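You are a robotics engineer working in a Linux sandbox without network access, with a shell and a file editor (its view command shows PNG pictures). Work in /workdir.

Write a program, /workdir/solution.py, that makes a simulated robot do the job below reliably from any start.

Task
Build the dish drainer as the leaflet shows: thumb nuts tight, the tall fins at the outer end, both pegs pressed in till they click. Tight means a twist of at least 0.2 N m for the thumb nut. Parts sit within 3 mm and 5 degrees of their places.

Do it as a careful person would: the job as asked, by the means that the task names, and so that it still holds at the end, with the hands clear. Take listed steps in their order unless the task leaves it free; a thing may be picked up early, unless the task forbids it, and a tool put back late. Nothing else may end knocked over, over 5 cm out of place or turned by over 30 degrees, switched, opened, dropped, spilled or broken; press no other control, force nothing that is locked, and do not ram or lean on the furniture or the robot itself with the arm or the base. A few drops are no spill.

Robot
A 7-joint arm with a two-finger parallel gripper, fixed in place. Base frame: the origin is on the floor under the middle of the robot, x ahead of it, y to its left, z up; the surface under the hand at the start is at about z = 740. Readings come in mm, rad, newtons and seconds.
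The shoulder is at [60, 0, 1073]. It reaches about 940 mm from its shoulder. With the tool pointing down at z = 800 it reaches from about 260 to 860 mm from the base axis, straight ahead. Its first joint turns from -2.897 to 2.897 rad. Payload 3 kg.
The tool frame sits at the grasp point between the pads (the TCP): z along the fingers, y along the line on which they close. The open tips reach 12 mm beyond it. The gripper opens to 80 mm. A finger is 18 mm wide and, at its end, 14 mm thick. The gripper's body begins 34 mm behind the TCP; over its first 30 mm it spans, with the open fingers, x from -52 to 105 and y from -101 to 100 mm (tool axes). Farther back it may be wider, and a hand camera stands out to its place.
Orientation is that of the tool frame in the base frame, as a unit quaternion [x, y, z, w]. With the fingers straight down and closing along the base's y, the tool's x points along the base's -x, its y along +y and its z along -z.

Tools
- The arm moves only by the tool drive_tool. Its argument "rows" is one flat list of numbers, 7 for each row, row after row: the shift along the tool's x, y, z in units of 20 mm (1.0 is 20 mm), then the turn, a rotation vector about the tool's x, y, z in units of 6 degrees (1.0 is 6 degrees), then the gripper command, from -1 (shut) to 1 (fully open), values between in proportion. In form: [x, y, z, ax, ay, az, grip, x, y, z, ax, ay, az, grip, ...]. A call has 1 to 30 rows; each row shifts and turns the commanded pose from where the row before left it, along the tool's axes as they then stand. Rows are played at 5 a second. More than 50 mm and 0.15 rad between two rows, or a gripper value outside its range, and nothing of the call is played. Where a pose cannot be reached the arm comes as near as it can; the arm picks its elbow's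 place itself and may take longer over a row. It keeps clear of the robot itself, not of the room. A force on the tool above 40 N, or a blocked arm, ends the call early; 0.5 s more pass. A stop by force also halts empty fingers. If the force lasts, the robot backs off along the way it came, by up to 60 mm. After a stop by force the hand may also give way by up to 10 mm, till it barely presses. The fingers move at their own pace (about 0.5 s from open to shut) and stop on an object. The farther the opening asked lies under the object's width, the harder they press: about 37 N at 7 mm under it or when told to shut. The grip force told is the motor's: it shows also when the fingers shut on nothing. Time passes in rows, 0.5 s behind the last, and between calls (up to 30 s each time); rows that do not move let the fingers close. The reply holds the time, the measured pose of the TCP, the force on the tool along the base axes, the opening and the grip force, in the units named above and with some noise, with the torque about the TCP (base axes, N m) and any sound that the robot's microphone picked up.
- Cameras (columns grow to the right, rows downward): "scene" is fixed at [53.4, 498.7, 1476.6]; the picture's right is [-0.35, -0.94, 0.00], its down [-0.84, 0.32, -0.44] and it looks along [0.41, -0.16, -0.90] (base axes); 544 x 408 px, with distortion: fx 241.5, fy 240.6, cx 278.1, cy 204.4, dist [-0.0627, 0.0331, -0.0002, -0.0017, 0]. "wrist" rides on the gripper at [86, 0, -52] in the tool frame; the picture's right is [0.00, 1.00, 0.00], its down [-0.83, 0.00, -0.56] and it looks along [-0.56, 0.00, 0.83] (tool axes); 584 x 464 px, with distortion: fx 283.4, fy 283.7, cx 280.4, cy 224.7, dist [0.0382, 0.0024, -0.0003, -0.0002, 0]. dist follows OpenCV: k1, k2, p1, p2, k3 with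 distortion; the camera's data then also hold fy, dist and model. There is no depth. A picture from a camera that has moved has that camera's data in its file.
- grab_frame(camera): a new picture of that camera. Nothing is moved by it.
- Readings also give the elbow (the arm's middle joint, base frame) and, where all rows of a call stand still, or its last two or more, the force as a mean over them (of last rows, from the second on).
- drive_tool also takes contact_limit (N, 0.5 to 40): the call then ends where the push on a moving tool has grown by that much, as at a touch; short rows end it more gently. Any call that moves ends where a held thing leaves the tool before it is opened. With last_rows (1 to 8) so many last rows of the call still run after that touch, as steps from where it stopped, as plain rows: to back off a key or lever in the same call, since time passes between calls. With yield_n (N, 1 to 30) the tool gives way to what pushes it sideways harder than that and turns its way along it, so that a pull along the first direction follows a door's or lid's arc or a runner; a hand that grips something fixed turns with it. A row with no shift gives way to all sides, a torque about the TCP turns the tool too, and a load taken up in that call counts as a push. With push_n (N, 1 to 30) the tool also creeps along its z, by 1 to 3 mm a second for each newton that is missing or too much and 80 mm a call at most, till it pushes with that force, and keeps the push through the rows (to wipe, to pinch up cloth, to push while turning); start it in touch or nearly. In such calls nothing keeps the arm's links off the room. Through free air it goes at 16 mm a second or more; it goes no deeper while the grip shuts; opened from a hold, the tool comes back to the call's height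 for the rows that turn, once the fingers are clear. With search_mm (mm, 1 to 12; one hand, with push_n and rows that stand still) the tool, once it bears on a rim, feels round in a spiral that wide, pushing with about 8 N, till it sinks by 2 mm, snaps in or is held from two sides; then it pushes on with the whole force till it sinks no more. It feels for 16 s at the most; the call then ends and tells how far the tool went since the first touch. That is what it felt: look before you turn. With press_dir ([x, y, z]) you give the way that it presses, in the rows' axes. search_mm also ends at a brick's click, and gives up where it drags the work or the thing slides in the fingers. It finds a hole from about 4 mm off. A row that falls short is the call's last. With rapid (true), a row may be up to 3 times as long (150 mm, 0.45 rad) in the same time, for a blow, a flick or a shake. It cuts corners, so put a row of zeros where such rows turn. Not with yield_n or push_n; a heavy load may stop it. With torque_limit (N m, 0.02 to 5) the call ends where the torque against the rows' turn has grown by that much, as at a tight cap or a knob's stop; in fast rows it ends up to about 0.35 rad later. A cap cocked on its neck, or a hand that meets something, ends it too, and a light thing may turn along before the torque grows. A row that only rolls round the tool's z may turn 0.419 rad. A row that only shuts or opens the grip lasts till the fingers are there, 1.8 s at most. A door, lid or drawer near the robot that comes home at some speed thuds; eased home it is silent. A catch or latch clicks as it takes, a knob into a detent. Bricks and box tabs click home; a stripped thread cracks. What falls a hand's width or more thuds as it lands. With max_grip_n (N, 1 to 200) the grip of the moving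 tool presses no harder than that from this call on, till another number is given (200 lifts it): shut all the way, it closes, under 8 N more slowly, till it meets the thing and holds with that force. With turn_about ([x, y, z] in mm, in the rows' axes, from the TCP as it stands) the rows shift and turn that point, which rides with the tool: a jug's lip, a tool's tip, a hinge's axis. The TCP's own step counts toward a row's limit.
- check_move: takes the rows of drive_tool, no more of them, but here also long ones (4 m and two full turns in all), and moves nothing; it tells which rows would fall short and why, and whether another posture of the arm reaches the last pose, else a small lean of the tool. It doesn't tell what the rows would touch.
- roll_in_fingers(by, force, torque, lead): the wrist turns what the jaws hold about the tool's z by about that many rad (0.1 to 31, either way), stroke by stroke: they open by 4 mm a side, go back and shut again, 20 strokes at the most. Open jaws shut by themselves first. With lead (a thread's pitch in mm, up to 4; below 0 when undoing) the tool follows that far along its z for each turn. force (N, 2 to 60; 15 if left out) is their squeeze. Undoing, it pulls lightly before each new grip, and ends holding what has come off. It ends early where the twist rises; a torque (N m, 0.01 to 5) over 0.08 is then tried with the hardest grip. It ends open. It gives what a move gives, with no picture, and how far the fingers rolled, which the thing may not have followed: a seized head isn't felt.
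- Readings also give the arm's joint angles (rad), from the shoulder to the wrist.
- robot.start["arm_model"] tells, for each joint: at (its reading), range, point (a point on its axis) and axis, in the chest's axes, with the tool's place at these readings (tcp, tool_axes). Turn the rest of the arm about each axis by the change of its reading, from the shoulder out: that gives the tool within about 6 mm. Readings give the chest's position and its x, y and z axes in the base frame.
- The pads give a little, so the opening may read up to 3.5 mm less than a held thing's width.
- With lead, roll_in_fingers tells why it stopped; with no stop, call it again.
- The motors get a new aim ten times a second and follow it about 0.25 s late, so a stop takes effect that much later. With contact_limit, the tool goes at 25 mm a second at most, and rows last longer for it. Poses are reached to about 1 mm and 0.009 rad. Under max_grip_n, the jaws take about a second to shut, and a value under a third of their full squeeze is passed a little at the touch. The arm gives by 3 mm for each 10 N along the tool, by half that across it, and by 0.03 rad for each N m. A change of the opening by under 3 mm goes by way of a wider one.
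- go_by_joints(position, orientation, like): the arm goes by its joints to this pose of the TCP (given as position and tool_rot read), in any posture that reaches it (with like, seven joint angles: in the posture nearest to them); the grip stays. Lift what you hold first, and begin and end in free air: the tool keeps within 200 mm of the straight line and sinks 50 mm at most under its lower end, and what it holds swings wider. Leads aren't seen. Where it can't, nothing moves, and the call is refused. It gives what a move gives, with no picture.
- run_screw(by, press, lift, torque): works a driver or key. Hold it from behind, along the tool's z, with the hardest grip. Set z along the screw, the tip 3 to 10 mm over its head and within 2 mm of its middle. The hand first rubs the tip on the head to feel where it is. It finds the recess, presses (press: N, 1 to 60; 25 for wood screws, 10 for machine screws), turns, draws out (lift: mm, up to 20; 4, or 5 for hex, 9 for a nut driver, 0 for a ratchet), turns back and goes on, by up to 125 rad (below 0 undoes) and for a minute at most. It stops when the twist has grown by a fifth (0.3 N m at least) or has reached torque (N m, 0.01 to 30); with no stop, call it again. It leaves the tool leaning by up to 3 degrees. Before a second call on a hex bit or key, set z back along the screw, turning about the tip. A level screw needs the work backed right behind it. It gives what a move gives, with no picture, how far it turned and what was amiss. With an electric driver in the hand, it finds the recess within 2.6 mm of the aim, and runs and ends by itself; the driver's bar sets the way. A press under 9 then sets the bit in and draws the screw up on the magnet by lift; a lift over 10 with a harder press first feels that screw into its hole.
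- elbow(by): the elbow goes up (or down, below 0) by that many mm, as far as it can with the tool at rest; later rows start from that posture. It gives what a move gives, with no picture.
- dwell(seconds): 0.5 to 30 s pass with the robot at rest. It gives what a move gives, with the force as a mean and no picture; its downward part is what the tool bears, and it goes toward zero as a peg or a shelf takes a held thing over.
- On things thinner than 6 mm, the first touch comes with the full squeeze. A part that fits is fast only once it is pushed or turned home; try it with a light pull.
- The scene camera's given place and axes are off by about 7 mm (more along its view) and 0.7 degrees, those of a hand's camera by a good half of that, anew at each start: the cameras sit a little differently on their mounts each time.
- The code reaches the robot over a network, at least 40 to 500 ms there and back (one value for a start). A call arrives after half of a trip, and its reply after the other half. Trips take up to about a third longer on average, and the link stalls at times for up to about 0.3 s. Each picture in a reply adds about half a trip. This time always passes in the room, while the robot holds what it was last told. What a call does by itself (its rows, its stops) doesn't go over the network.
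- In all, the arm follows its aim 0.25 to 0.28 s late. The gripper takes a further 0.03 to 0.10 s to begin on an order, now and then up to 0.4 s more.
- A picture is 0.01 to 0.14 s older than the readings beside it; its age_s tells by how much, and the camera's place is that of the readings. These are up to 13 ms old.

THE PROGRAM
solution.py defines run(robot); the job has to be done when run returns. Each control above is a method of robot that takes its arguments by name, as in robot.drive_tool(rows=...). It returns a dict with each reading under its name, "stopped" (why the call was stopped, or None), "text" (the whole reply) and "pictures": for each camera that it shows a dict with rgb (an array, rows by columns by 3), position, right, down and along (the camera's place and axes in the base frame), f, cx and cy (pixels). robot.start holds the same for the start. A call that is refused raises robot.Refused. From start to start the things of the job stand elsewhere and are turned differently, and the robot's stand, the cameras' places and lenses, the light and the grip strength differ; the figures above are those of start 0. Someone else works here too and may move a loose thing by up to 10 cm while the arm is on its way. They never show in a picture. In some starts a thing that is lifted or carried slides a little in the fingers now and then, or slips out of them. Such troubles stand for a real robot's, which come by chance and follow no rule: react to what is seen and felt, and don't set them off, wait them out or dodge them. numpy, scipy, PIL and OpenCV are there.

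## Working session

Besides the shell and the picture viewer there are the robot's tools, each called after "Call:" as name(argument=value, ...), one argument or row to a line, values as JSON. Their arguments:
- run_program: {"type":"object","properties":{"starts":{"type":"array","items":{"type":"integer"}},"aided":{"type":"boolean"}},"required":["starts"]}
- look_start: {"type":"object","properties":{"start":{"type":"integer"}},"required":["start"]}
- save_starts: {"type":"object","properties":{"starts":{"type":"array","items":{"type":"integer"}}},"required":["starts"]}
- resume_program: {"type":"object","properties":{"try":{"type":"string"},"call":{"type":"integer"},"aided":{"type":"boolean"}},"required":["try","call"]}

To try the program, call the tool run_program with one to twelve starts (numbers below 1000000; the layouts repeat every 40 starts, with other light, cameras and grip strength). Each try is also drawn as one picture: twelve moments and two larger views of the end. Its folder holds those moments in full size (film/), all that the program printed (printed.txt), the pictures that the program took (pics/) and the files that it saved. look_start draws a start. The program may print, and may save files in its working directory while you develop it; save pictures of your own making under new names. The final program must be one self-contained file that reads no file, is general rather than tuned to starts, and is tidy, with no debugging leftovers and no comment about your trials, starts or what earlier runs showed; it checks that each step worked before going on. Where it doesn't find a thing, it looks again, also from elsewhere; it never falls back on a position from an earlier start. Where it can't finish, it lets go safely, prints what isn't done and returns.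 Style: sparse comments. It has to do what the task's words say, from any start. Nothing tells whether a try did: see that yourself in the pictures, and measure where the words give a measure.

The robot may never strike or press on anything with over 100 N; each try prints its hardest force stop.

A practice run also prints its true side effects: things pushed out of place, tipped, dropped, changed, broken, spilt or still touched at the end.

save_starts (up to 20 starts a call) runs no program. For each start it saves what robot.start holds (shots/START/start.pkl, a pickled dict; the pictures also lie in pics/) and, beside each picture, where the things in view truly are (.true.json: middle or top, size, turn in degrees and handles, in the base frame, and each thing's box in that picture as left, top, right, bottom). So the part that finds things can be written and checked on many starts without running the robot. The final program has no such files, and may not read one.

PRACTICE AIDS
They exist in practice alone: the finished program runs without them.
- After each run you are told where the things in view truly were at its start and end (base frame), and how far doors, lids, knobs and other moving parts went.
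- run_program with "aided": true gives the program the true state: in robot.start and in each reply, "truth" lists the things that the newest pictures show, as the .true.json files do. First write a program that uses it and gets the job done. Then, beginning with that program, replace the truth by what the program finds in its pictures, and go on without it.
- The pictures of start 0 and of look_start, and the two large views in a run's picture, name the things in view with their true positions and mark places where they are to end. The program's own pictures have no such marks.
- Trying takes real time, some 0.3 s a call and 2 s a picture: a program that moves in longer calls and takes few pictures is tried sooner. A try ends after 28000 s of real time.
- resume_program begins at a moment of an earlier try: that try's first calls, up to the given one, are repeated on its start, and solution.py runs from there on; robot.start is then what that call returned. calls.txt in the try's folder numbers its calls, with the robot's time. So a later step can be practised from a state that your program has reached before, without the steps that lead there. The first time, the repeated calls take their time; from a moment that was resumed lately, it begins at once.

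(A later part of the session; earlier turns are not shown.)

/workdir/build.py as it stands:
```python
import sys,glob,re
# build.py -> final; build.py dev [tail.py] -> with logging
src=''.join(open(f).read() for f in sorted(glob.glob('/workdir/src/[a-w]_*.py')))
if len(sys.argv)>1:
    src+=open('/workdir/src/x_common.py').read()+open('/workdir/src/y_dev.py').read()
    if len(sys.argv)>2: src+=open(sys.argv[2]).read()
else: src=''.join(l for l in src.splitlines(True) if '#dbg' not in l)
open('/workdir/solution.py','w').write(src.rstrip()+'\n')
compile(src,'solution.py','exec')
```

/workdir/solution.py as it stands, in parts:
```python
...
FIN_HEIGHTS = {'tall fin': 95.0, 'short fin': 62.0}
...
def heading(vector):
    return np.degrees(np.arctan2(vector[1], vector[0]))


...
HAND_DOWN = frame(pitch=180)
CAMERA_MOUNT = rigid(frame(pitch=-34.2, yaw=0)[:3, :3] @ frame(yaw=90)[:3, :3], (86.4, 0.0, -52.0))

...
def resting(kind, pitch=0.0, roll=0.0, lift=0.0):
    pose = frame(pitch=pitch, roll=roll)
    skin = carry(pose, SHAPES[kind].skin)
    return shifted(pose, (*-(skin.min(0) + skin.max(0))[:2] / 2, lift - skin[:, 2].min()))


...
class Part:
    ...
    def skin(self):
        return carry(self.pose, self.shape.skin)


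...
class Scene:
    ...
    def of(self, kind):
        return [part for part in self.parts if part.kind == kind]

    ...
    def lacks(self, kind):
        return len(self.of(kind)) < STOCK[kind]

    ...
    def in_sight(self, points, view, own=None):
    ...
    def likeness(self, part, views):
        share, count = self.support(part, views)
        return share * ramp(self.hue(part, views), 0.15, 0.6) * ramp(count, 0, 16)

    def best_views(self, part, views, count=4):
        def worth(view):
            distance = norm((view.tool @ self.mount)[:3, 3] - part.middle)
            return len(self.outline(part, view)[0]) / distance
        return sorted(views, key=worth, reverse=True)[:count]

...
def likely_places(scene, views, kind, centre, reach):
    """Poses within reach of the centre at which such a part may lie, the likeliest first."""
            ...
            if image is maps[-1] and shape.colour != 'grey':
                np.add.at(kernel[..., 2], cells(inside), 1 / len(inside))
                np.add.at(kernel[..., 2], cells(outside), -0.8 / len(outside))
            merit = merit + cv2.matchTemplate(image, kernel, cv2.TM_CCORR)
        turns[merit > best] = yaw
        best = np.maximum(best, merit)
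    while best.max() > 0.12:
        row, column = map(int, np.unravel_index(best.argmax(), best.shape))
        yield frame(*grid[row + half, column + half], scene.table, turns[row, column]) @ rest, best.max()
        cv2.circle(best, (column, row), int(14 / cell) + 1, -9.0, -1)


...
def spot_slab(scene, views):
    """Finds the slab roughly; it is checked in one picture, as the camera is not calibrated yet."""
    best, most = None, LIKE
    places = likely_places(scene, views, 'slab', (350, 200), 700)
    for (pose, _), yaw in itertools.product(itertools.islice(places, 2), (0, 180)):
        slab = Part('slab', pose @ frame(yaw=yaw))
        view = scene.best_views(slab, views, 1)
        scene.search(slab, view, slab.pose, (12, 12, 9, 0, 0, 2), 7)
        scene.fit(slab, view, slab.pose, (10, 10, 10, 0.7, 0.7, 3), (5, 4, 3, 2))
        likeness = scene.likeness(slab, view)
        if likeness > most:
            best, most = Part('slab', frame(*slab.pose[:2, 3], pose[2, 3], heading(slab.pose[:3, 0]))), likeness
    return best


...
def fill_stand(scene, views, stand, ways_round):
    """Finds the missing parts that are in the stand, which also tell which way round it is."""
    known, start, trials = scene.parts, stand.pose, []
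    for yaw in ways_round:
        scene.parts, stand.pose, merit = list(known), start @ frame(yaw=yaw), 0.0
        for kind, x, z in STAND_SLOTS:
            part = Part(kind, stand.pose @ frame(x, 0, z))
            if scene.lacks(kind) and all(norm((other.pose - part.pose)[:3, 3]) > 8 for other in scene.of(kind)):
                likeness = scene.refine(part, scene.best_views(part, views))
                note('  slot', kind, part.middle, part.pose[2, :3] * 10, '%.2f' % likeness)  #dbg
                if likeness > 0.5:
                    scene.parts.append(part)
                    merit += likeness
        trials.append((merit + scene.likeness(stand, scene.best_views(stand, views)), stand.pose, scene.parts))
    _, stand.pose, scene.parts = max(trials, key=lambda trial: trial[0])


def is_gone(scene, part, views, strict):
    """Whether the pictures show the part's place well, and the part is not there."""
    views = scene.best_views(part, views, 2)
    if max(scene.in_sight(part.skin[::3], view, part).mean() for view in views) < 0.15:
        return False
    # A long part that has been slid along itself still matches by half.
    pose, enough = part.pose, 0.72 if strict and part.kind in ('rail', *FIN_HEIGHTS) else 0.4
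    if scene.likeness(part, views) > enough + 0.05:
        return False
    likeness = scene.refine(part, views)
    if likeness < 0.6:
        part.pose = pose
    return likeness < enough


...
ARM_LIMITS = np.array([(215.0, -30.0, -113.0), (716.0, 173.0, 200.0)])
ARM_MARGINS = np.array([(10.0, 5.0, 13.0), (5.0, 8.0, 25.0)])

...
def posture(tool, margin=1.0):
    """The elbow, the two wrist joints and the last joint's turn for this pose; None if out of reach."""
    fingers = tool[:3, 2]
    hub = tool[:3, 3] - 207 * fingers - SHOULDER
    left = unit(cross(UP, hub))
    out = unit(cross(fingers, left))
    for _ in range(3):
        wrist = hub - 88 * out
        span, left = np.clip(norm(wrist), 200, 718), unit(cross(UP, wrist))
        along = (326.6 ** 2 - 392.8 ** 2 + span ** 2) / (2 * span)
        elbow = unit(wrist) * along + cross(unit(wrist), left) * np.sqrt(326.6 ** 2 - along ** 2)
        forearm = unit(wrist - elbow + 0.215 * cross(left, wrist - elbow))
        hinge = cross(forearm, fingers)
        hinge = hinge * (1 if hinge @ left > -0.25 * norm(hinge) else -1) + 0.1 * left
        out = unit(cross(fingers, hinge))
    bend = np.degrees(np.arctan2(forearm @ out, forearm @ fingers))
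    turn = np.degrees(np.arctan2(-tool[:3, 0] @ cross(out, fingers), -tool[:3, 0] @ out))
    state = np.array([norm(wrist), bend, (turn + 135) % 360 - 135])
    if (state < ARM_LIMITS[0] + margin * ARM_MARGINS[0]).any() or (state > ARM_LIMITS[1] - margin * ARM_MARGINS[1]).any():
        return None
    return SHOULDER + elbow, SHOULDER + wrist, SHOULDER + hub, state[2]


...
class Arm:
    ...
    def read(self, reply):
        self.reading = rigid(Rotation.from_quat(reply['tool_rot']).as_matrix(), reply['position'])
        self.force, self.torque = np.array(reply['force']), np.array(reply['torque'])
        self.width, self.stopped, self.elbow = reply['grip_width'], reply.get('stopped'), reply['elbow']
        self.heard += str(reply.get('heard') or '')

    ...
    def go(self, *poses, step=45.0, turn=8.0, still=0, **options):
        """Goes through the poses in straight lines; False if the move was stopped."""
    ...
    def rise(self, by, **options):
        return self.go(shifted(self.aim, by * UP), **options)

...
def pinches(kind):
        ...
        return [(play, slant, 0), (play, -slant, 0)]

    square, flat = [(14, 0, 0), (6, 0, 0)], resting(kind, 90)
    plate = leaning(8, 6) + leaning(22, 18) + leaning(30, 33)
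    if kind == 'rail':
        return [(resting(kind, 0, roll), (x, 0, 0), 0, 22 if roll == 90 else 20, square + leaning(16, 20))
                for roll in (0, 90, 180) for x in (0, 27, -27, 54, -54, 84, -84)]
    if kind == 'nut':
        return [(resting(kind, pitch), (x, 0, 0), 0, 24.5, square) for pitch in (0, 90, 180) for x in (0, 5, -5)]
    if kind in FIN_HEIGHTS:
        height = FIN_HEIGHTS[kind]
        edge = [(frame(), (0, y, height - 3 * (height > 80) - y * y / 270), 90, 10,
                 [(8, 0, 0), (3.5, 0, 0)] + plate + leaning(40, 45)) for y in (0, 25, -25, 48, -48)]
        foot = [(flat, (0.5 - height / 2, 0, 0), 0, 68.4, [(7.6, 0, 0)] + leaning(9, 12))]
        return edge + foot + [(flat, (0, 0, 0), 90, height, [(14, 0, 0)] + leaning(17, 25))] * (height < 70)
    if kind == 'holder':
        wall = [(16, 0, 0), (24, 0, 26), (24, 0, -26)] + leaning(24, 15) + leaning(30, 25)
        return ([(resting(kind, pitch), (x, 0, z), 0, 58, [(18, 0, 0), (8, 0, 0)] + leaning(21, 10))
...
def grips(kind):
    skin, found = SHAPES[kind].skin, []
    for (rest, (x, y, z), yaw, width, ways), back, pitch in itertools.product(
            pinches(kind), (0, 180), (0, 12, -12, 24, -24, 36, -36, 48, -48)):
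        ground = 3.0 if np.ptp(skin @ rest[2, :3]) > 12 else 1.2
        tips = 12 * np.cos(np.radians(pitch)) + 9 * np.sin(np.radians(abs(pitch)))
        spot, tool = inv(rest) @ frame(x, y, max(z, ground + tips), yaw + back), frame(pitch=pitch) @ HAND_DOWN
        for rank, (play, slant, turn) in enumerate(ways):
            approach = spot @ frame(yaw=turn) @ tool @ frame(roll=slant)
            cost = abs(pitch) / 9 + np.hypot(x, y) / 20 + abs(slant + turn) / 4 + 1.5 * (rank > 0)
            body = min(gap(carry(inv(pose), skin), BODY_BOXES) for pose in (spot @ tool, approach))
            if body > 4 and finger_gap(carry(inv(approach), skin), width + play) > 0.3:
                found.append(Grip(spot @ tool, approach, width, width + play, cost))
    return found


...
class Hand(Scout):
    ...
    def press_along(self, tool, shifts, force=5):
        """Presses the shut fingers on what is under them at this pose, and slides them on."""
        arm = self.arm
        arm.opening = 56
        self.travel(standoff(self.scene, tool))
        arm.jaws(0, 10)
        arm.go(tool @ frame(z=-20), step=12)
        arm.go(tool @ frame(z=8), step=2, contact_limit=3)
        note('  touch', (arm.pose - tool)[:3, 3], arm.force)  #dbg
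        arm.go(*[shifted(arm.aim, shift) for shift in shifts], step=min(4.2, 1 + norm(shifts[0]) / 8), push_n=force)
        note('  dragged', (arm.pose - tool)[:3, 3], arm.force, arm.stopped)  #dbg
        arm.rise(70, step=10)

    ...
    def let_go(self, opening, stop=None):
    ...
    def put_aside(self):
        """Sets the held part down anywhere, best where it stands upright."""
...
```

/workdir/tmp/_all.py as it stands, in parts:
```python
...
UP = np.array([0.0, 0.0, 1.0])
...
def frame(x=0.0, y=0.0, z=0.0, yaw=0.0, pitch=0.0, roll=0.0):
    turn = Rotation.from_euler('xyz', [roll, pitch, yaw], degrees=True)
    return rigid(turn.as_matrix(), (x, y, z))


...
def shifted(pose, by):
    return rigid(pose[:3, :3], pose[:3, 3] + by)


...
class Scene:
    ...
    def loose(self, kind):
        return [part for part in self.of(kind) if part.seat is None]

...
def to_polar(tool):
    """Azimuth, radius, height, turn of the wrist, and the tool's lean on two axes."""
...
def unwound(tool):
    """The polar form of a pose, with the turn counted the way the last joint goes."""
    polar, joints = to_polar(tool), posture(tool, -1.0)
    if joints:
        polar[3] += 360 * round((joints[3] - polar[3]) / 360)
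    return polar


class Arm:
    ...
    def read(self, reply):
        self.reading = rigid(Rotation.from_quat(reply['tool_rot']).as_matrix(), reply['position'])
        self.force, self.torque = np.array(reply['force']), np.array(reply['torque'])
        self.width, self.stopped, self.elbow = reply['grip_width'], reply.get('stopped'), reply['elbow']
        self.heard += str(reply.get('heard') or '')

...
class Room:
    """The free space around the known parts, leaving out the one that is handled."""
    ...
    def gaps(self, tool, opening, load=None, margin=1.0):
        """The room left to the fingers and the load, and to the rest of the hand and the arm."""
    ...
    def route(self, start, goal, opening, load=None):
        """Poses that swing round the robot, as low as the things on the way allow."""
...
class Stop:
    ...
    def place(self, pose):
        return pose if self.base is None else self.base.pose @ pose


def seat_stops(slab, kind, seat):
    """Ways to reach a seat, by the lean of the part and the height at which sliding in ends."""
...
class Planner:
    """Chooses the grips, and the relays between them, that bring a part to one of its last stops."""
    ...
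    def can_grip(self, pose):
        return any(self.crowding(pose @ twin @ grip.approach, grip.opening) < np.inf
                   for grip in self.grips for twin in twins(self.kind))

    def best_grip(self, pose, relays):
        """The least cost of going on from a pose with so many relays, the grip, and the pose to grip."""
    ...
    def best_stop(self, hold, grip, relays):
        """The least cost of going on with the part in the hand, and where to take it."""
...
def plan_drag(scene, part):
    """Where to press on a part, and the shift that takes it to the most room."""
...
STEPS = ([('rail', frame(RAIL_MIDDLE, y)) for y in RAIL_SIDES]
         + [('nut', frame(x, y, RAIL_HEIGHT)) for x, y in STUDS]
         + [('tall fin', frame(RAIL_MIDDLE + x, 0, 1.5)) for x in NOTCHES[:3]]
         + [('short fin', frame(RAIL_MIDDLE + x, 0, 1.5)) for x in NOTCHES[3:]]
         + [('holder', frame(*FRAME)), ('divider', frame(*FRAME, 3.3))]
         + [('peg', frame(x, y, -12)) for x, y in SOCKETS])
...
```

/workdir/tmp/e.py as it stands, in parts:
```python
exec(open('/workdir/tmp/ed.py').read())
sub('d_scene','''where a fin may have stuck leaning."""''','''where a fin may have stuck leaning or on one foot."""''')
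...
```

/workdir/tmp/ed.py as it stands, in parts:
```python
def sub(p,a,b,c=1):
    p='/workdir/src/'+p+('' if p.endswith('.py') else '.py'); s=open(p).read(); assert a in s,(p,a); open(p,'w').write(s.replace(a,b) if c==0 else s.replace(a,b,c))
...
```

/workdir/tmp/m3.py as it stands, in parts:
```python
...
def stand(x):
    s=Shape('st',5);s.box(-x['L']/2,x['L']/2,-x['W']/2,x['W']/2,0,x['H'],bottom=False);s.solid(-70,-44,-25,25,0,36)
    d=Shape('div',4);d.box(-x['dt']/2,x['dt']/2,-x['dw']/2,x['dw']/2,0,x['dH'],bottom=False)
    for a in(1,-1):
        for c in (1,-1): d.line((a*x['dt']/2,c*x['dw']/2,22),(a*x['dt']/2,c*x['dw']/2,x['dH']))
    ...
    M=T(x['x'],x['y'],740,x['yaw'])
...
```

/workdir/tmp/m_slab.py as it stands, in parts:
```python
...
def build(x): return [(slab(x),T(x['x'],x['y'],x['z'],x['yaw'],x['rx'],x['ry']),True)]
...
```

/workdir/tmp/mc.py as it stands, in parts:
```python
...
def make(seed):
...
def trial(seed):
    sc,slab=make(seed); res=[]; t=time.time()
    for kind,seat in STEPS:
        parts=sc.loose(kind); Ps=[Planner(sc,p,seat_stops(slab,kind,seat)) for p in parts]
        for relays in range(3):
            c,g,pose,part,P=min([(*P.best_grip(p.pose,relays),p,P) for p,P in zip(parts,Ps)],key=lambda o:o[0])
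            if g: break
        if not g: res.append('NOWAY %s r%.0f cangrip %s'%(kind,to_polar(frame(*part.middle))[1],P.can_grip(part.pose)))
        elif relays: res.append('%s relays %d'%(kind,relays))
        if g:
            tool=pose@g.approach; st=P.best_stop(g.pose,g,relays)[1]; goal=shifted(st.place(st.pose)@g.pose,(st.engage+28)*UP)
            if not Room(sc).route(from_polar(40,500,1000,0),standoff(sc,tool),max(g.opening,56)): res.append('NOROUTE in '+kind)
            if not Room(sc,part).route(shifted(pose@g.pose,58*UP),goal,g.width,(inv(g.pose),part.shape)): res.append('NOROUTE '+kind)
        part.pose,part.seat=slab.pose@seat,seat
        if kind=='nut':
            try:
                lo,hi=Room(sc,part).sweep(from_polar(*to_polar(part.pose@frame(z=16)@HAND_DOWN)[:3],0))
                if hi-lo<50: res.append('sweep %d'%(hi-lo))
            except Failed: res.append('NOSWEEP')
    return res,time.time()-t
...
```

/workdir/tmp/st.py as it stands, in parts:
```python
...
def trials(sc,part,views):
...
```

```bash
cd /workdir; sed -n 340,670p src/h_job.py; cat src/x_common.py src/y_dev.py
```

```text
        self.arm.rise(-self.height_over(stop) - 2.5, step=2 if stop.engage > 8 else 1.2, contact_limit=5)
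        return self.is_down(stop)

    def is_on_rim(self, stop):
        return self.height_over(stop) > stop.engage - 4

    def tap_around(self, stop, offsets):
        """Tries places around the aim; dragging a long part over the rim would turn it in the fingers."""
        error = self.height_over(stop) - stop.engage
        if self.held.kind == 'peg' and abs(error) > 1.8:
            # The picture fixes the tip but for its distance, which the touch now tells.
            ray = self.arm.pose[:3, :3] @ (self.in_hand - self.scene.mount)[:3, 3]
            self.in_hand = shifted(self.in_hand, -error / ray[2] * ray @ self.arm.pose[:3, :3])
            note('  WARN tip', error)  #dbg
        for offset in offsets:
            if self.held.kind == 'rail' and not self.is_on_rim(stop):
                break
            self.arm.rise(4, step=4)
            self.arm.go(shifted(self.tool_for(stop, self.height_over(stop)), offset))
            if self.lower(stop):
                return True
        return False

    def push_down(self, stop, rows, **options):
        down = [float(value) for value in -self.arm.aim[2, :3]]
        self.arm.play([np.zeros(6)] * rows, press_dir=down, **options)
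        note('  search' if 'search_mm' in options else '  push')  #dbg
        return self.is_down(stop)

    def work_in(self, stop, scale):
        kind = self.held.kind
        taps = scale * TAPS * (0.6 if kind in ('rail', 'nut') else 1)
        if kind in ('nut', 'peg', 'divider'):
            return self.tap_around(stop, taps)
        taps = taps[:6]
        if kind in FIN_HEIGHTS:
            across = stop.base.pose[:3, 1 if self.is_on_rim(stop) else 0]
            taps = np.outer((0, -0.7, 0.7, -1.2), scale * across)
        if kind == 'holder':
            # The jaws centre it between them, but not along them.
            taps = np.r_[taps, np.outer((2.4, -2.4, 3.8, -3.8), unit(self.arm.pose[:3, 0] * (1, 1, 0)))]
        if self.tap_around(stop, taps):
            return True
        for _ in range(2):
            if kind == 'rail' and not self.is_on_rim(stop) and self.push_down(stop, 20, push_n=10, yield_n=2):
                return True
            if self.push_down(stop, 5, push_n=8, search_mm=3):
                return True
            if self.is_on_rim(stop):
                break
        return False

    def slide_in(self, stop):
        """Lowers the held part at a stop, feeling for the opening if it catches."""
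        for scale in (1.0, 1.4, 1.8):
            self.travel(self.tool_for(stop, stop.engage + 28))
            view = self.look()
            self.scene.fit_held(self.held, view)
            self.in_hand = inv(view.tool) @ self.held.pose
            if stop.base and not self.measure(stop.base, view):
                continue
            for height in (14, 8, 4):
                self.arm.go(self.tool_for(stop, stop.engage + height), step=6, turn=2)
                self.check_hold()
            if self.lower(stop) or self.lower(stop) or stop.engage and self.work_in(stop, scale):
                return
            self.arm.rise(stop.engage + 20 - self.height_over(stop), step=5)
            self.check_hold()
        raise Setback(f'the {self.held.kind} did not go in')

    def press(self):
        arm = self.arm
        arm.heard = ''
        for _ in range(16):
            arm.rise(-1.3, step=0.7)
            note('  press', arm.force[2], arm.heard)  #dbg
            if 'snap' in arm.heard or 'click' in arm.heard:
                return
            self.check_hold()
            if arm.force[2] > 26:
                break
        arm.rise(30, step=3)
        raise Setback('the peg did not click')

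    def set_down(self, stop, doubtful=False):
        part = self.held
        note('  to', stop.base and stop.base.kind, stop.place(stop.pose)[:3, 3].round(), 'up', stop.pose[2, :3].round(1), 'tool', to_polar(self.tool_for(stop))[3:].round())  #dbg
        self.slide_in(stop)
        if stop.final and part.kind == 'peg':
            self.press()
        doubtful = doubtful or stop.rest is not stop.pose or self.height_over(stop) > 3.5
        self.let_go(release(part.kind, self.grip, stop), stop)
        part.pose, part.stray = stop.place(stop.rest), True
        if doubtful and stop.base is None:
            self.forget(part)

    def put_aside(self):
        """Sets the held part down anywhere, best where it stands upright."""
        part = self.held
        stops = relay_stops(Room(self.scene, part), part.kind)
        for stop in stops:
            stop.cost += 10 * (1 - stop.rest[2, 2])
        _, stop = Planner(self.scene, part, stops).best_stop(inv(self.in_hand), self.grip, 0)
        if stop is None:
            raise Failed(f'there is no room to put the {part.kind} down')
        self.set_down(stop, doubtful=True)

    def bring(self, parts, stops):
        """Takes one of the parts to one of the stops or a relay further; returns the part if it is there."""
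        planners = [Planner(self.scene, part, stops) for part in parts]
        for relays in range(4):
            options = [(*planner.best_grip(part.pose, relays), part, planner)
                       for part, planner in zip(parts, planners)]
            _, grip, pose, part, planner = min(options, key=lambda option: option[0])
            if grip:
                part.pose = pose
                stop = planner.best_stop(grip.pose, grip, relays)[1]
                note('plan', relays) if relays else 0  #dbg
                self.pick(part, grip)
                self.set_down(stop)
                return None if relays else part
        raise NoWay(f'no way was found to pick up the {parts[0].kind}')


class Job(Hand):
    """The steps of the leaflet."""

    def open_steps(self):
        return [(kind, seat) for kind, seat in STEPS if not any(part.seat is seat for part in self.scene.parts)]

    def move_holder(self, fin):
        """Brings the holder to where a fin that lies flat can be stood up on its rim."""
        scene, stops = self.scene, []
        holder, = scene.of('holder')
        home = holder.pose
        for stop in relay_stops(Room(scene, holder), 'holder'):
            if stop.pose[2, 2] > 0.99:
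                holder.pose = stop.pose
                planner = Planner(scene, fin, rim_stops(holder, fin.kind))
                stop.cost = min(grip.cost + planner.best_stop(grip.pose, grip, 0)[0]
                                for grip in planner.grips if grip.width > 60)
                stops.append(stop)
        holder.pose = home
        note('move holder', sorted(round(min(s.cost, 99)) for s in stops)[:5])  #dbg
        self.counts['holder moves'] += bool(self.bring([holder], stops))

    def stroke(self, start, span, limit, sink=0.0):
        """Turns the nut by one stroke and goes back; tells if the twist reached the limit."""
        arm, light = self.arm, limit == SNUG
        arm.jaws(0, 9)
        if not light:
            arm.jaws(0)
        if abs(arm.width - 24.8) > 2.5:
            raise Setback('the nut is not on its stud')
        free = arm.roll(span if light else min(span, 60), 20 if light else 3, sink, torque_limit=limit)
        reached = not free and 'torque grew' in arm.stopped
        note('  stroke', limit, '%.0f' % (to_polar(start)[3] - to_polar(arm.pose)[3]), arm.width, arm.force, arm.torque[2], (arm.stopped or '')[8:50])  #dbg
        arm.jaws(34)
        arm.roll(to_polar(arm.aim)[3] - to_polar(start)[3], 23.9)
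        arm.go(start)
        return reached

    def screw(self, nut):
        """Runs a nut down its stud, twists it firmly, and tests that it is tight."""
        arm = self.arm
        stud = to_polar(nut.pose @ frame(z=16) @ HAND_DOWN)[:3]
        low, high = Room(self.scene, nut).sweep(from_polar(*stud, 0))
        start, span = from_polar(*stud, high), high - low
        arm.opening = 36
        self.travel(shifted(start, 45 * UP))
        for height in (25, 12):
            arm.go(shifted(start, height * UP), step=10)
        try:
            arm.go(start, step=3, contact_limit=6)
            note('  sweep', low, high, (arm.pose - start)[:3, 3], arm.stopped)  #dbg
            if arm.pose[2, 3] > start[2, 3] + 3:
                raise Setback('something is in the way of a nut')
            for turned in np.arange(0, 3200, span):
                if self.stroke(start, span, SNUG, THREAD_PITCH * span / 360 + (turned < 300)):
                    self.stroke(start, span, FIRM)
                    self.stroke(start, span, FIRM)
                    if self.stroke(start, span, TIGHT):
                        return
            raise Setback('a nut did not get tight')
        finally:
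            self.let_go(36)

    def judge(self, part, views):
        """The misfit of a part in its seat, infinite if it is not seen, and whether it has stuck."""
        scene, seat, fin = self.scene, self.slab.pose @ part.seat, part.kind in FIN_HEIGHTS
        likeness = scene.fit_seated(part, views, seat)
        offset = untwist(inv(seat) @ part.pose)
        note('  sits', part.kind, offset.round(1), '%.2f' % likeness)  #dbg
        if likeness < (0.55 if fin else 0.35) or part.kind == 'holder' and scene.is_reversed(part, views):
            return np.inf, False
        return misfit(part, seat), fin and (offset[2] > 1.8 or abs(offset[4]) > 2.8)

    def check(self, part, views):
        """Makes sure that a part is in its seat, if in doubt from close by; else its step is open again."""
        error, stuck = self.judge(part, views) if views else (np.inf, False)
        for again in range(4):
            if not stuck and (again or error < 0.9):
                break
            if again:
                with contextlib.suppress(Setback):
                    self.nudge(part)
            views = self.look_over(part.middle, 230)
            self.scene.settle(self.slab, views, 1, 0.3)
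            self.follow_slab()
            error, stuck = self.judge(part, views)
        self.follow_slab()
        if error > 0.9:
            note('  WARN not seated', part.kind)  #dbg
            if stuck:
                self.counts['second tries'] = 2
            self.forget(part)

    def finish(self, part, seat):
        """Fastens and checks a part that has been put in its seat."""
        part.seat = seat
        self.follow_slab()
        try:
            if part.kind == 'nut':
                self.screw(part)
            view = self.look()
            self.measure(self.slab, view)
            # From one side alone, a part that is caught above its seat can look right.
            self.check(part, [] if part.kind in CAUGHT else [view])
        except (Failed, Setback):
            self.forget(part)
            raise

    def lies_in(self, part, seat):
        """Whether a part is in a seat, or so nearly that it can be brought home there."""
        pose = self.slab.pose @ seat
        if part.kind in ROUND:
            return norm((part.middle - pose[:3, 3])[:2]) < 4 and abs(part.pose[2, 2]) > 0.9
        return misfit(part, pose) < (3 if part.kind in FIN_HEIGHTS else 1.2)

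    def make_way(self, part):
        """Changes things so that a part for which no plan was found can be brought to its seat."""
        if self.forget_what_is_gone(self.look_over(part.middle)):
            return
        rim_may_help = part.kind in FIN_HEIGHTS and self.scene.loose('holder') and not self.counts['holder moves']
        if rim_may_help and Planner(self.scene, part, []).can_grip(part.pose):
            self.move_holder(part)
        else:
            self.drag(part)

    def attempt(self, kind, seat):
        stuck = self.held
        if stuck:
            self.put_aside()
        if self.slab_lost:
            self.relocate_slab()
        if stuck:
            return self.inspect()
        self.find_all()
        loose = self.scene.loose(kind)
        there = [part for part in loose if self.lies_in(part, seat)]
        parts = there or [part for part in loose if part.stray] or loose
        self.counts['second tries'] += bool(there)
        if there and self.counts['second tries'] % 3:
            note('  WARN there', kind)  #dbg
            if kind == 'peg':
                self.nudge(there[0])
            return self.finish(there[0], seat)
        if self.counts['misses'] > 2 and parts[0].stray and not there:
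            return self.drag(parts[0])
        try:
            part = self.bring(parts, seat_stops(self.slab, kind, seat))
        except NoWay:
            return None if there else self.make_way(parts[0])
        if part:
            self.finish(part, seat)

    def install(self, kind, seat):
        """Works on a step till it is done, or an earlier one has to be done again."""
        for _ in range(20):
            try:
                self.attempt(kind, seat)
            except Setback as setback:
                print(f'Trying again: {setback}.')
                note('  SETBACK', setback)  #dbg
            if not any(first is seat for _, first in self.open_steps()[:1]):
                self.counts.clear()
                return
        raise Failed(f'the {kind} could not be put in its place')

    def inspect(self):
        """Looks the drainer over for parts that have been pushed out of place."""
        views = [view for x in (-60, 120) for view in self.look_over(carry(self.slab.pose, (x, 0, 45)))]
        self.scene.settle(self.slab, views, 2, 1)
        self.follow_slab()
        for part in list(self.scene.parts):
            if part.seat is not None and part.kind not in ('rail', 'nut', 'peg'):
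                self.check(part, self.scene.best_views(part, views, 3))

    def give_up(self):
        with contextlib.suppress(Failed, Setback):
            if self.held:
                self.put_aside()
        if self.held:
            self.arm.rise(self.scene.table - self.arm.pose[2, 3], step=4, contact_limit=4)
            self.let_go(self.grip.opening)


def run(robot):
    robot = Spy(robot)  #dbg
    grips.cache_clear()
    job = Job(robot)
    try:
        job.survey()
        for _ in range(2 * len(STEPS)):
            job.install(*job.open_steps()[0])
            if not job.open_steps():
                job.inspect()
            if not job.open_steps():
                print('The drainer is built.')
                return
    except (Failed, Setback, robot.Refused) as trouble:
        print(f'Stopped: {trouble}.')
        job.give_up()
    print('Not done:', ', '.join(kind for kind, _ in job.open_steps()))
KINDS={'drainer slab':'slab','notched rail':'rail','tall plate fin':'tall fin','short plate fin':'short fin','cutlery holder':'holder','cutlery divider':'divider','drying peg':'peg','thumb nut':'nut','peg holder':'stand','fin holder':'rack'}
def true_parts(things):
    out=[]
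    for t in things:
        k=KINDS.get(t['name'])
        if k: out.append(Part(k,frame(t['centre'][0],t['centre'][1],t['foot_top_z'][0]+(17 if k=='slab' else 0),t.get('yaw',0))))
    return out
def overlay(scene,view,parts=None,k=2):
    im=cv2.resize(view.rgb[:,:,::-1].astype(np.uint8),None,fx=k,fy=k,interpolation=cv2.INTER_CUBIC)
    for part in (scene.parts if parts is None else parts):
        _,px,n=scene.outline(part,view)
        if not len(px): continue
        off,st=view.nearest_edges(px,n,2)
        for p,o,s in zip(px,off,st):
            cv2.circle(im,tuple(int(a) for a in np.round((p*k+(k-1)/2)*16)),10*k,(0,255,0) if abs(o)<1 and s>2.5 else (255,0,255),-1,cv2.LINE_AA,4)
    return im[::-1,::-1].copy()
import pickle,traceback,time
np.set_printoptions(suppress=True,precision=1,linewidth=200)
SPY=None
def note(*a): print('%4.0f'%(SPY.last['time_s'] if SPY else 0),*[round(float(x),2) if isinstance(x,(float,np.floating)) else x for x in a],file=LOG,flush=True)
LOG=open('log.txt','w') if 'lib' not in globals().get('__mode__','') else None
class Spy:
    def __init__(s,robot):
        global SPY; SPY=s
        s.r=robot; s.start=robot.start; s.Refused=robot.Refused; s.n=0; s.last=robot.start; s.truth=robot.start.get('truth',[])
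    def __getattr__(s,name):
        f=getattr(s.r,name)
        def call(**kw):
            o=f(**kw); s.n+=1
            if 'position' in o: s.last=o
            if 'truth' in o: s.truth=o['truth']
            if o.get('stopped') and not any(w in o['stopped'] for w in('as much as was asked','torque grew','left the tool','it sank')): note('  WARN STOP',name,{k:v for k,v in kw.items() if k!='rows'},o['stopped'][:160],o['force'])
            if o.get('heard'): note('  HEARD',o['heard'])
            s.reply=o
            return o
        return call
_look=Hand.look
def look(self):
    v=_look(self); r=self.arm.robot; n=r.n
    o={**r.last,**r.reply,'mount':self.scene.mount,'tint':self.scene.tint,'parts':[(p.kind,p.pose,p.seat) for p in self.scene.parts],'held':self.scene.parts.index(self.held) if self.held else None}
    pickle.dump(o,open('p%04d.pkl'%n,'wb')); note('  [p%04d]'%n)
    return v
Hand.look=look
_run=run
def run(robot):
    try: _run(robot)
    except Exception: note(traceback.format_exc()); print(traceback.format_exc()[-600:])
    note('END')
```

```bash
cd /workdir; cp -r src tmp/src_v7; python3 build.py dev; cat tmp/ov.py | head -20; cat tmp/lib.py; cat > tmp/mc2.py <<'E'
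import sys; sys.argv=['x','lib']
exec(open('/workdir/tmp/mc.py').read())
for seed in (4,44,30,33,437):
    sc,slab=make(seed)
    for kind,seat in STEPS:
        parts=sc.loose(kind); Ps=[Planner(sc,p,seat_stops(slab,kind,seat)) for p in parts]
        for relays in range(3):
            c,g,pose,part,P=min([(*P.best_grip(p.pose,relays),p,P) for p,P in zip(parts,Ps)],key=lambda o:o[0])
            if g: break
        if g:
            tool=pose@g.approach; st=P.best_stop(g.pose,g,relays)[1]; goal=shifted(st.place(st.pose)@g.pose,(st.engage+28)*UP)
            R=Room(sc,part); load=(inv(g.pose),part.shape)
            for lift in (58,88,118,148):
                start=shifted(pose@g.pose,lift*UP)
                ok=R.route(start,goal,g.width,load)
                if lift==58 and ok: break
                print(seed,kind,'lift',lift,bool(ok),'start',to_polar(start).round(),np.round(R.gaps(start,g.width,load,0.0),1),'goal',to_polar(goal).round(),np.round(R.gaps(goal,g.width,load,0.0),1),unwound(start)[3].round(),unwound(goal)[3].round())
                if ok: break
        part.pose,part.seat=slab.pose@seat,seat
E
OMP_NUM_THREADS=1 python3 tmp/mc2.py
```

```text
exec(open('/workdir/tmp/lib.py').read())
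# ov.py out cols scale files...
def scene_of(v):
    sc=Scene(); sc.mount=v.o['mount']
    for k,p,s in v.o['parts']:
        if k!="x": q=Part(k,p); q.seat=s; sc.parts.append(q)
    sc.table=sc.of('slab')[0].pose[2,3]-17 if sc.of('slab') else 740
    return sc
if __name__=='__main__':
    out,cols,k=sys.argv[1],int(sys.argv[2]),float(sys.argv[3]); ims=[]
    for f in sys.argv[4:]:
        v=load(f); im=cv2.resize(overlay(scene_of(v),v,[] if 'RAW' in os.environ else None),None,fx=k/2,fy=k/2,interpolation=cv2.INTER_AREA)
        cv2.putText(im,f.split('/')[-1][:-4],(3,16),0,0.55,(0,0,255),2); ims.append(im)
    while len(ims)%cols: ims.append(np.zeros_like(ims[0]))
    cv2.imwrite(out,np.vstack([np.hstack(ims[i:i+cols]) for i in range(0,len(ims),cols)]))
import glob,pickle,time,sys,os
_src=''.join(open(f).read() for f in sorted(glob.glob('/workdir/src/[a-w]_*.py')))
open('/workdir/tmp/_all.py','w').write(_src)
exec(compile(_src,'/workdir/tmp/_all.py','exec'))
np.set_printoptions(suppress=True,precision=2,linewidth=200)
def note(*a): print(*a) if 'QUIET' not in os.environ else 0
exec(open('/workdir/src/x_common.py').read())
def load(f):
    o=pickle.load(open(f,'rb')); v=View(o['pictures']['wrist'],o['grip_width']); v.o=o; return v
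STARTS=(0,1,3,4,8,10,12,22,24,30,32,38)
def survey(s): return [load(f'/workdir/runs/009_start{s}/{n}.pkl') for n in 'v0 v1 v2 v3 v4 v5 c0 c1 c2 c3'.split()]
def truths(views):
    seen={}
    for v in views:
        for t in v.o.get('truth',[]): seen[(t['name'],tuple(t['centre']))]=t
    return list(seen.values())
GT=pickle.load(open('/workdir/tmp/gt.pkl','rb'))
def gt_scene(s):
    sc=Scene(); sc.mount=GT[s][0].copy(); sc.parts=[Part(k,p) for k,p in GT[s][1]]; sc.table=sc.of('slab')[0].pose[2,3]-17; return sc
4 tall fin lift 58 False start [ 80. 851. 898. -67.   0.   0.] [-99. -99.] goal [ 62. 580. 900.  -9.   0.  -0.] [17. 30.] -67.0 -9.0
4 tall fin lift 88 False start [ 80. 851. 928. -67.   0.   0.] [-99. -99.] goal [ 62. 580. 900.  -9.   0.  -0.] [17. 30.] -67.0 -9.0
4 tall fin lift 118 False start [ 80. 851. 958. -67.   0.   0.] [-99. -99.] goal [ 62. 580. 900.  -9.   0.  -0.] [17. 30.] -67.0 -9.0
4 tall fin lift 148 False start [ 80. 851. 988. -67.   0.   0.] [-99. -99.] goal [ 62. 580. 900.  -9.   0.  -0.] [17. 30.] -67.0 -9.0
44 tall fin lift 58 False start [ 84. 843. 896. -63.   0.   0.] [-99. -99.] goal [ 63. 515. 898. -10.   0.  -0.] [17. 30.] -63.0 -10.0
44 tall fin lift 88 False start [ 84. 843. 926. -63.   0.   0.] [-99. -99.] goal [ 63. 515. 898. -10.   0.  -0.] [17. 30.] -63.0 -10.0
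44 tall fin lift 118 False start [ 84. 843. 956. -63.   0.   0.] [-99. -99.] goal [ 63. 515. 898. -10.   0.  -0.] [17. 30.] -63.0 -10.0
44 tall fin lift 148 False start [ 84. 843. 986. -63.   0.   0.] [-99. -99.] goal [ 63. 515. 898. -10.   0.  -0.] [17. 30.] -63.0 -10.0
30 holder lift 58 False start [ 23. 844. 874.  78.   0.  -0.] [-99. -99.] goal [ 36. 664. 870.  99.  -0.  -0.] [28. 30.] 78.0 99.0
30 holder lift 88 False start [ 23. 844. 904.  78.   0.  -0.] [-99. -99.] goal [ 36. 664. 870.  99.  -0.  -0.] [28. 30.] 78.0 99.0
30 holder lift 118 False start [ 23. 844. 934.  78.   0.  -0.] [-99. -99.] goal [ 36. 664. 870.  99.  -0.  -0.] [28. 30.] 78.0 99.0
30 holder lift 148 False start [ 23. 844. 964.  78.   0.  -0.] [-99. -99.] goal [ 36. 664. 870.  99.  -0.  -0.] [28. 30.] 78.0 99.0
33 holder lift 58 False start [ 21. 831. 875. 123.   0.  -0.] [-99. -99.] goal [ 40. 691. 871.  -1.   0.  -0.] [28. 30.] 123.0 -1.0
33 holder lift 88 False start [ 21. 831. 905. 123.   0.  -0.] [-99. -99.] goal [ 40. 691. 871.  -1.   0.  -0.] [28. 30.] 123.0 -1.0
33 holder lift 118 False start [ 21. 831. 935. 123.   0.  -0.] [-99. -99.] goal [ 40. 691. 871.  -1.   0.  -0.] [28. 30.] 123.0 -1.0
33 holder lift 148 False start [ 21. 831. 965. 123.   0.  -0.] [-99. -99.] goal [ 40. 691. 871.  -1.   0.  -0.] [28. 30.] 123.0 -1.0
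437 holder lift 58 False start [ 11. 852. 874.  54.   0.   0.] [-99. -99.] goal [ 24. 691. 870. -65.   0.  -0.] [28. 30.] 54.0 -65.0
437 holder lift 88 False start [ 11. 852. 904.  54.   0.   0.] [-99. -99.] goal [ 24. 691. 870. -65.   0.  -0.] [28. 30.] 54.0 -65.0
437 holder lift 118 False start [ 11. 852. 934.  54.   0.   0.] [-99. -99.] goal [ 24. 691. 870. -65.   0.  -0.] [28. 30.] 54.0 -65.0
437 holder lift 148 False start [ 11. 852. 964.  54.   0.   0.] [-99. -99.] goal [ 24. 691. 870. -65.   0.  -0.] [28. 30.] 54.0 -65.0
```

```bash
cd /workdir; sed -i 's/start=shifted(pose@g.pose,lift\*UP)/start=shifted(pose@g.approach,lift*UP)/' tmp/mc2.py; sed -i 's/route(shifted(pose@g.pose,58\*UP)/route(shifted(pose@g.approach,58*UP)/' tmp/mc.py; OMP_NUM_THREADS=1 python3 tmp/mc2.py; echo done; cat > tmp/mc3.py <<'E'
import sys; sys.argv=['x','lib']
exec(open('/workdir/tmp/mc.py').read())
for seed,kind in ((59,'holder'),(452,'nut')):
    sc,slab=make(seed)
    for p in sc.loose(kind):
        P=Planner(sc,p,seat_stops(slab,kind,[s for k,s in STEPS if k==kind][0]))
        print(seed,kind,to_polar(frame(*p.middle))[:2].round(),P.can_grip(p.pose))
        if not P.can_grip(p.pose):
            try: print('  drag',plan_drag(sc,p)[1])
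            except Setback as e: print('  ',e)
            near=sorted((cKDTree(q.skin).query(p.skin)[0].min().round(),q.kind) for q in sc.parts if q is not p)[:3]; print('  ',near)
E
OMP_NUM_THREADS=1 python3 tmp/mc3.py
```

```text
done
59 holder [ 13. 880.] False
   no way was found to pick up the holder
   [(np.float64(38.0), 'stand'), (np.float64(56.0), 'leaflet'), (np.float64(63.0), 'peg')]
452 nut [ 67. 465.] True
452 nut [ 73. 533.] True
452 nut [ -3. 696.] True
452 nut [  3. 847.] False
   no way was found to pick up the nut
   [(np.float64(21.0), 'stand'), (np.float64(42.0), 'peg'), (np.float64(99.0), 'peg')]
```

```bash
cd /workdir; cat tmp/ed.py; python3 build.py; cat > tmp/lint.py <<'E'
import ast,re,collections,sys
src=open('/workdir/solution.py').read(); tree=ast.parse(src)
loads=collections.Counter(); 
for n in ast.walk(tree):
    if isinstance(n,ast.Name) and isinstance(n.ctx,ast.Load): loads[n.id]+=1
    if isinstance(n,ast.Attribute) and isinstance(n.ctx,ast.Load): loads['.'+n.attr]+=1
for n in tree.body:
    if isinstance(n,(ast.FunctionDef,ast.ClassDef)) and not loads[n.name]: print('unused',n.name)
    if isinstance(n,ast.Assign):
        for t in ast.walk(n.targets[0]):
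            if isinstance(t,ast.Name) and not loads[t.id]: print('unused',t.id)
    if isinstance(n,(ast.Import,ast.ImportFrom)):
        for a in n.names:
            if not loads[a.asname or a.name]: print('unused import',a.name)
    if isinstance(n,ast.ClassDef):
        for m in n.body:
            if isinstance(m,ast.FunctionDef) and not m.name.startswith('__') and not loads['.'+m.name]: print('unused method',m.name)
for n in ast.walk(tree):
    if isinstance(n,ast.Attribute) and isinstance(n.ctx,ast.Store) and not loads['.'+n.attr]: print('unused attr',n.attr)
    if isinstance(n,ast.FunctionDef):
        l={x.id for x in ast.walk(n) if isinstance(x,ast.Name) and isinstance(x.ctx,ast.Load)}
        s={x.id for x in ast.walk(n) if isinstance(x,ast.Name) and isinstance(x.ctx,ast.Store)}|{a.arg for a in n.args.args}
        for v in s-l-{'_','self'}: print('unused local',n.name,v)
import builtins
defined={x.id for x in ast.walk(tree) if isinstance(x,ast.Name) and isinstance(x.ctx,ast.Store)}|{x.name for x in ast.walk(tree) if isinstance(x,(ast.FunctionDef,ast.ClassDef,ast.ExceptHandler))}|{x.arg for x in ast.walk(tree) if isinstance(x,ast.arg)}|{a.asname or a.name for x in ast.walk(tree) if isinstance(x,(ast.Import,ast.ImportFrom)) for a in x.names}|set(dir(builtins))
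print('undefined',[k for k in loads if k[0]!='.' and k not in defined])
for i,l in enumerate(src.splitlines(),1):
    if len(l)>110: print(i,len(l),l.strip()[:90])
print(len(src.splitlines()),'lines; blank runs',collections.Counter(len(m) for m in re.findall(r'\n\n+',src)))
E
python3 tmp/lint.py; grep -n "likely_places" src/*.py tmp/*_tail*.py
```

```text
def sub(p,a,b,c=1):
    p='/workdir/src/'+p+('' if p.endswith('.py') else '.py'); s=open(p).read(); assert a in s,(p,a); open(p,'w').write(s.replace(a,b) if c==0 else s.replace(a,b,c))
def cut(p,a,b,new):
    p='/workdir/src/'+p+('' if p.endswith('.py') else '.py'); s=open(p).read(); i=s.index(a); j=s.index(b,i) if b else len(s); open(p,'w').write(s[:i]+new+s[j:])
unused run
unused attr torque
undefined []
809 112 best, most = Part('slab', frame(*slab.pose[:2, 3], pose[2, 3], heading(slab.pose[:3, 0])))
884 112 if scene.lacks(kind) and all(norm((other.pose - part.pose)[:3, 3]) > 8 for other in scene.
889 111 trials.append((merit + scene.likeness(stand, scene.best_views(stand, views)), stand.pose, 
1111 122 if (state < ARM_LIMITS[0] + margin * ARM_MARGINS[0]).any() or (state > ARM_LIMITS[1] - mar
1355 113 return [(resting(kind, pitch), (x, 0, 0), 0, 24.5, square) for pitch in (0, 90, 180) for x
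1383 111 spot, tool = inv(rest) @ frame(x, y, max(z, ground + tips), yaw + back), frame(pitch=pitch
1837 116 arm.go(*[shifted(arm.aim, shift) for shift in shifts], step=min(4.2, 1 + norm(shifts[0]) /
2005 112 return [(kind, seat) for kind, seat in STEPS if not any(part.seat is seat for part in self
2115 114 rim_may_help = part.kind in FIN_HEIGHTS and self.scene.loose('holder') and not self.counts
2192 lines; blank runs Counter({2: 124, 3: 96, 5: 2})
src/e_find.py:49:def likely_places(scene, views, kind, centre, reach):
src/e_find.py:94:    for pose, _ in itertools.islice(likely_places(scene, views, kind, centre, reach), 40):
src/e_find.py:109:    places = likely_places(scene, views, 'slab', (350, 200), 700)
src/e_find.py:157:    for pose, _ in itertools.islice(likely_places(scene, views, 'rack', centre, reach), 4):
```

```bash
cd /workdir; cat > tmp/tidy1.py <<'E'
exec(open('/workdir/tmp/ed.py').read())
sub('a_head',"frame(pitch=-34.2, yaw=0)","frame(pitch=-34.2)")
sub('e_find',"turns[row, column]) @ rest, best.max()","turns[row, column]) @ rest")
sub('e_find',"for pose, _ in itertools.islice(likely_places(scene, views, kind","for pose in itertools.islice(likely_places(scene, views, kind")
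sub('e_find',"for pose, _ in itertools.islice(likely_places(scene, views, 'rack'","for pose in itertools.islice(likely_places(scene, views, 'rack'")
sub('e_find',"for (pose, _), yaw in","for pose, yaw in")
sub('e_find',"""            best, most = Part('slab', frame(*slab.pose[:2, 3], pose[2, 3], heading(slab.pose[:3, 0]))), likeness
""","""            slab.pose = frame(*slab.pose[:2, 3], pose[2, 3], heading(slab.pose[:3, 0]))
            best, most = slab, likeness
""")
sub('e_find',"""            if scene.lacks(kind) and all(norm((other.pose - part.pose)[:3, 3]) > 8 for other in scene.of(kind)):
""","""            taken = any(norm((other.pose - part.pose)[:3, 3]) <= 8 for other in scene.of(kind))
            if scene.lacks(kind) and not taken:
""")
sub('e_find',"""        trials.append((merit + scene.likeness(stand, scene.best_views(stand, views)), stand.pose, scene.parts))
""","""        merit += scene.likeness(stand, scene.best_views(stand, views))
        trials.append((merit, stand.pose, scene.parts))
""")
sub('e_find',"""    if max(scene.in_sight(part.skin[::3], view, part).mean() for view in views) < 0.15:
""","""    if all(scene.in_sight(part.skin[::3], view, part).mean() < 0.15 for view in views):
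""")
sub('f_arm',"""    if (state < ARM_LIMITS[0] + margin * ARM_MARGINS[0]).any() or (state > ARM_LIMITS[1] - margin * ARM_MARGINS[1]).any():
""","""    least, most = ARM_LIMITS + margin * ARM_MARGINS
    if (state < least).any() or (state > most).any():
""")
sub('f_arm',"(5.0, 8.0, 25.0)])","(-5.0, -8.0, -25.0)])")
sub('f_arm',"""        self.force, self.torque = np.array(reply['force']), np.array(reply['torque'])
        self.width, self.stopped, self.elbow = reply['grip_width'], reply.get('stopped'), reply['elbow']
""","""        self.force, self.width = np.array(reply['force']), reply['grip_width']
        self.torque = np.array(reply['torque'])  #dbg
        self.stopped, self.elbow = reply.get('stopped'), reply['elbow']
""")
sub('g_plan',"""        return [(resting(kind, pitch), (x, 0, 0), 0, 24.5, square) for pitch in (0, 90, 180) for x in (0, 5, -5)]
""","""        return [(resting(kind, pitch), (x, 0, 0), 0, 24.5, square)
                for pitch in (0, 90, 180) for x in (0, 5, -5)]
""")
sub('g_plan',"""        spot, tool = inv(rest) @ frame(x, y, max(z, ground + tips), yaw + back), frame(pitch=pitch) @ HAND_DOWN
""","""        spot = inv(rest) @ frame(x, y, max(z, ground + tips), yaw + back)
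        tool = frame(pitch=pitch) @ HAND_DOWN
""")
sub('h_job',"""        arm.go(*[shifted(arm.aim, shift) for shift in shifts], step=min(4.2, 1 + norm(shifts[0]) / 8), push_n=force)
""","""        path = [shifted(arm.aim, shift) for shift in shifts]
        arm.go(*path, step=min(4.2, 1 + norm(shifts[0]) / 8), push_n=force)
""")
sub('h_job',"""        return [(kind, seat) for kind, seat in STEPS if not any(part.seat is seat for part in self.scene.parts)]
""","""        return [(kind, seat) for kind, seat in STEPS
                if not any(part.seat is seat for part in self.scene.parts)]
""")
sub('h_job',"""        rim_may_help = part.kind in FIN_HEIGHTS and self.scene.loose('holder') and not self.counts['holder moves']
        if rim_may_help and Planner(self.scene, part, []).can_grip(part.pose):
""","""        spare_rim = self.scene.loose('holder') and not self.counts['holder moves']
        if part.kind in FIN_HEIGHTS and spare_rim and Planner(self.scene, part, []).can_grip(part.pose):
""")
sub('h_job',"""        with contextlib.suppress(Failed, Setback):
            if self.held:
                self.put_aside()
        if self.held:
            self.arm.rise(self.scene.table - self.arm.pose[2, 3], step=4, contact_limit=4)
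            self.let_go(self.grip.opening)
""","""        troubles = Failed, Setback, self.arm.robot.Refused
        with contextlib.suppress(*troubles):
            if self.held:
                self.put_aside()
        with contextlib.suppress(*troubles):
            if self.held:
                self.arm.rise(self.scene.table - self.arm.pose[2, 3], step=4, contact_limit=4)
                self.let_go(self.grip.opening)
""")
E
python3 tmp/tidy1.py; grep -n ARM_MARGINS src/*.py tmp/*tail*.py
python3 - <<'E'
s=open('/workdir/build.py').read()
s=s.replace("src=''.join(open(f).read() for f in sorted(glob.glob('/workdir/src/[a-w]_*.py')))","src='\\n\\n'.join(open(f).read().strip('\\n')+'\\n' for f in sorted(glob.glob('/workdir/src/[a-w]_*.py')))")
open('/workdir/build.py','w').write(s)
E
python3 build.py; python3 tmp/lint.py; grep -n "grips.cache_clear" -B3 -A3 solution.py
```

```text
src/f_arm.py:5:ARM_MARGINS = np.array([(10.0, 5.0, 13.0), (-5.0, -8.0, -25.0)])
src/f_arm.py:41:    least, most = ARM_LIMITS + margin * ARM_MARGINS
unused run
undefined []
2198 lines; blank runs Counter({2: 124, 3: 98})
2181-
2182-
2183-def run(robot):
2184:    grips.cache_clear()
2185-    job = Job(robot)
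2186-    try:
2187-        job.survey()
```

```bash
cd /workdir; python3 build.py dev
```

```text
(no output)
```

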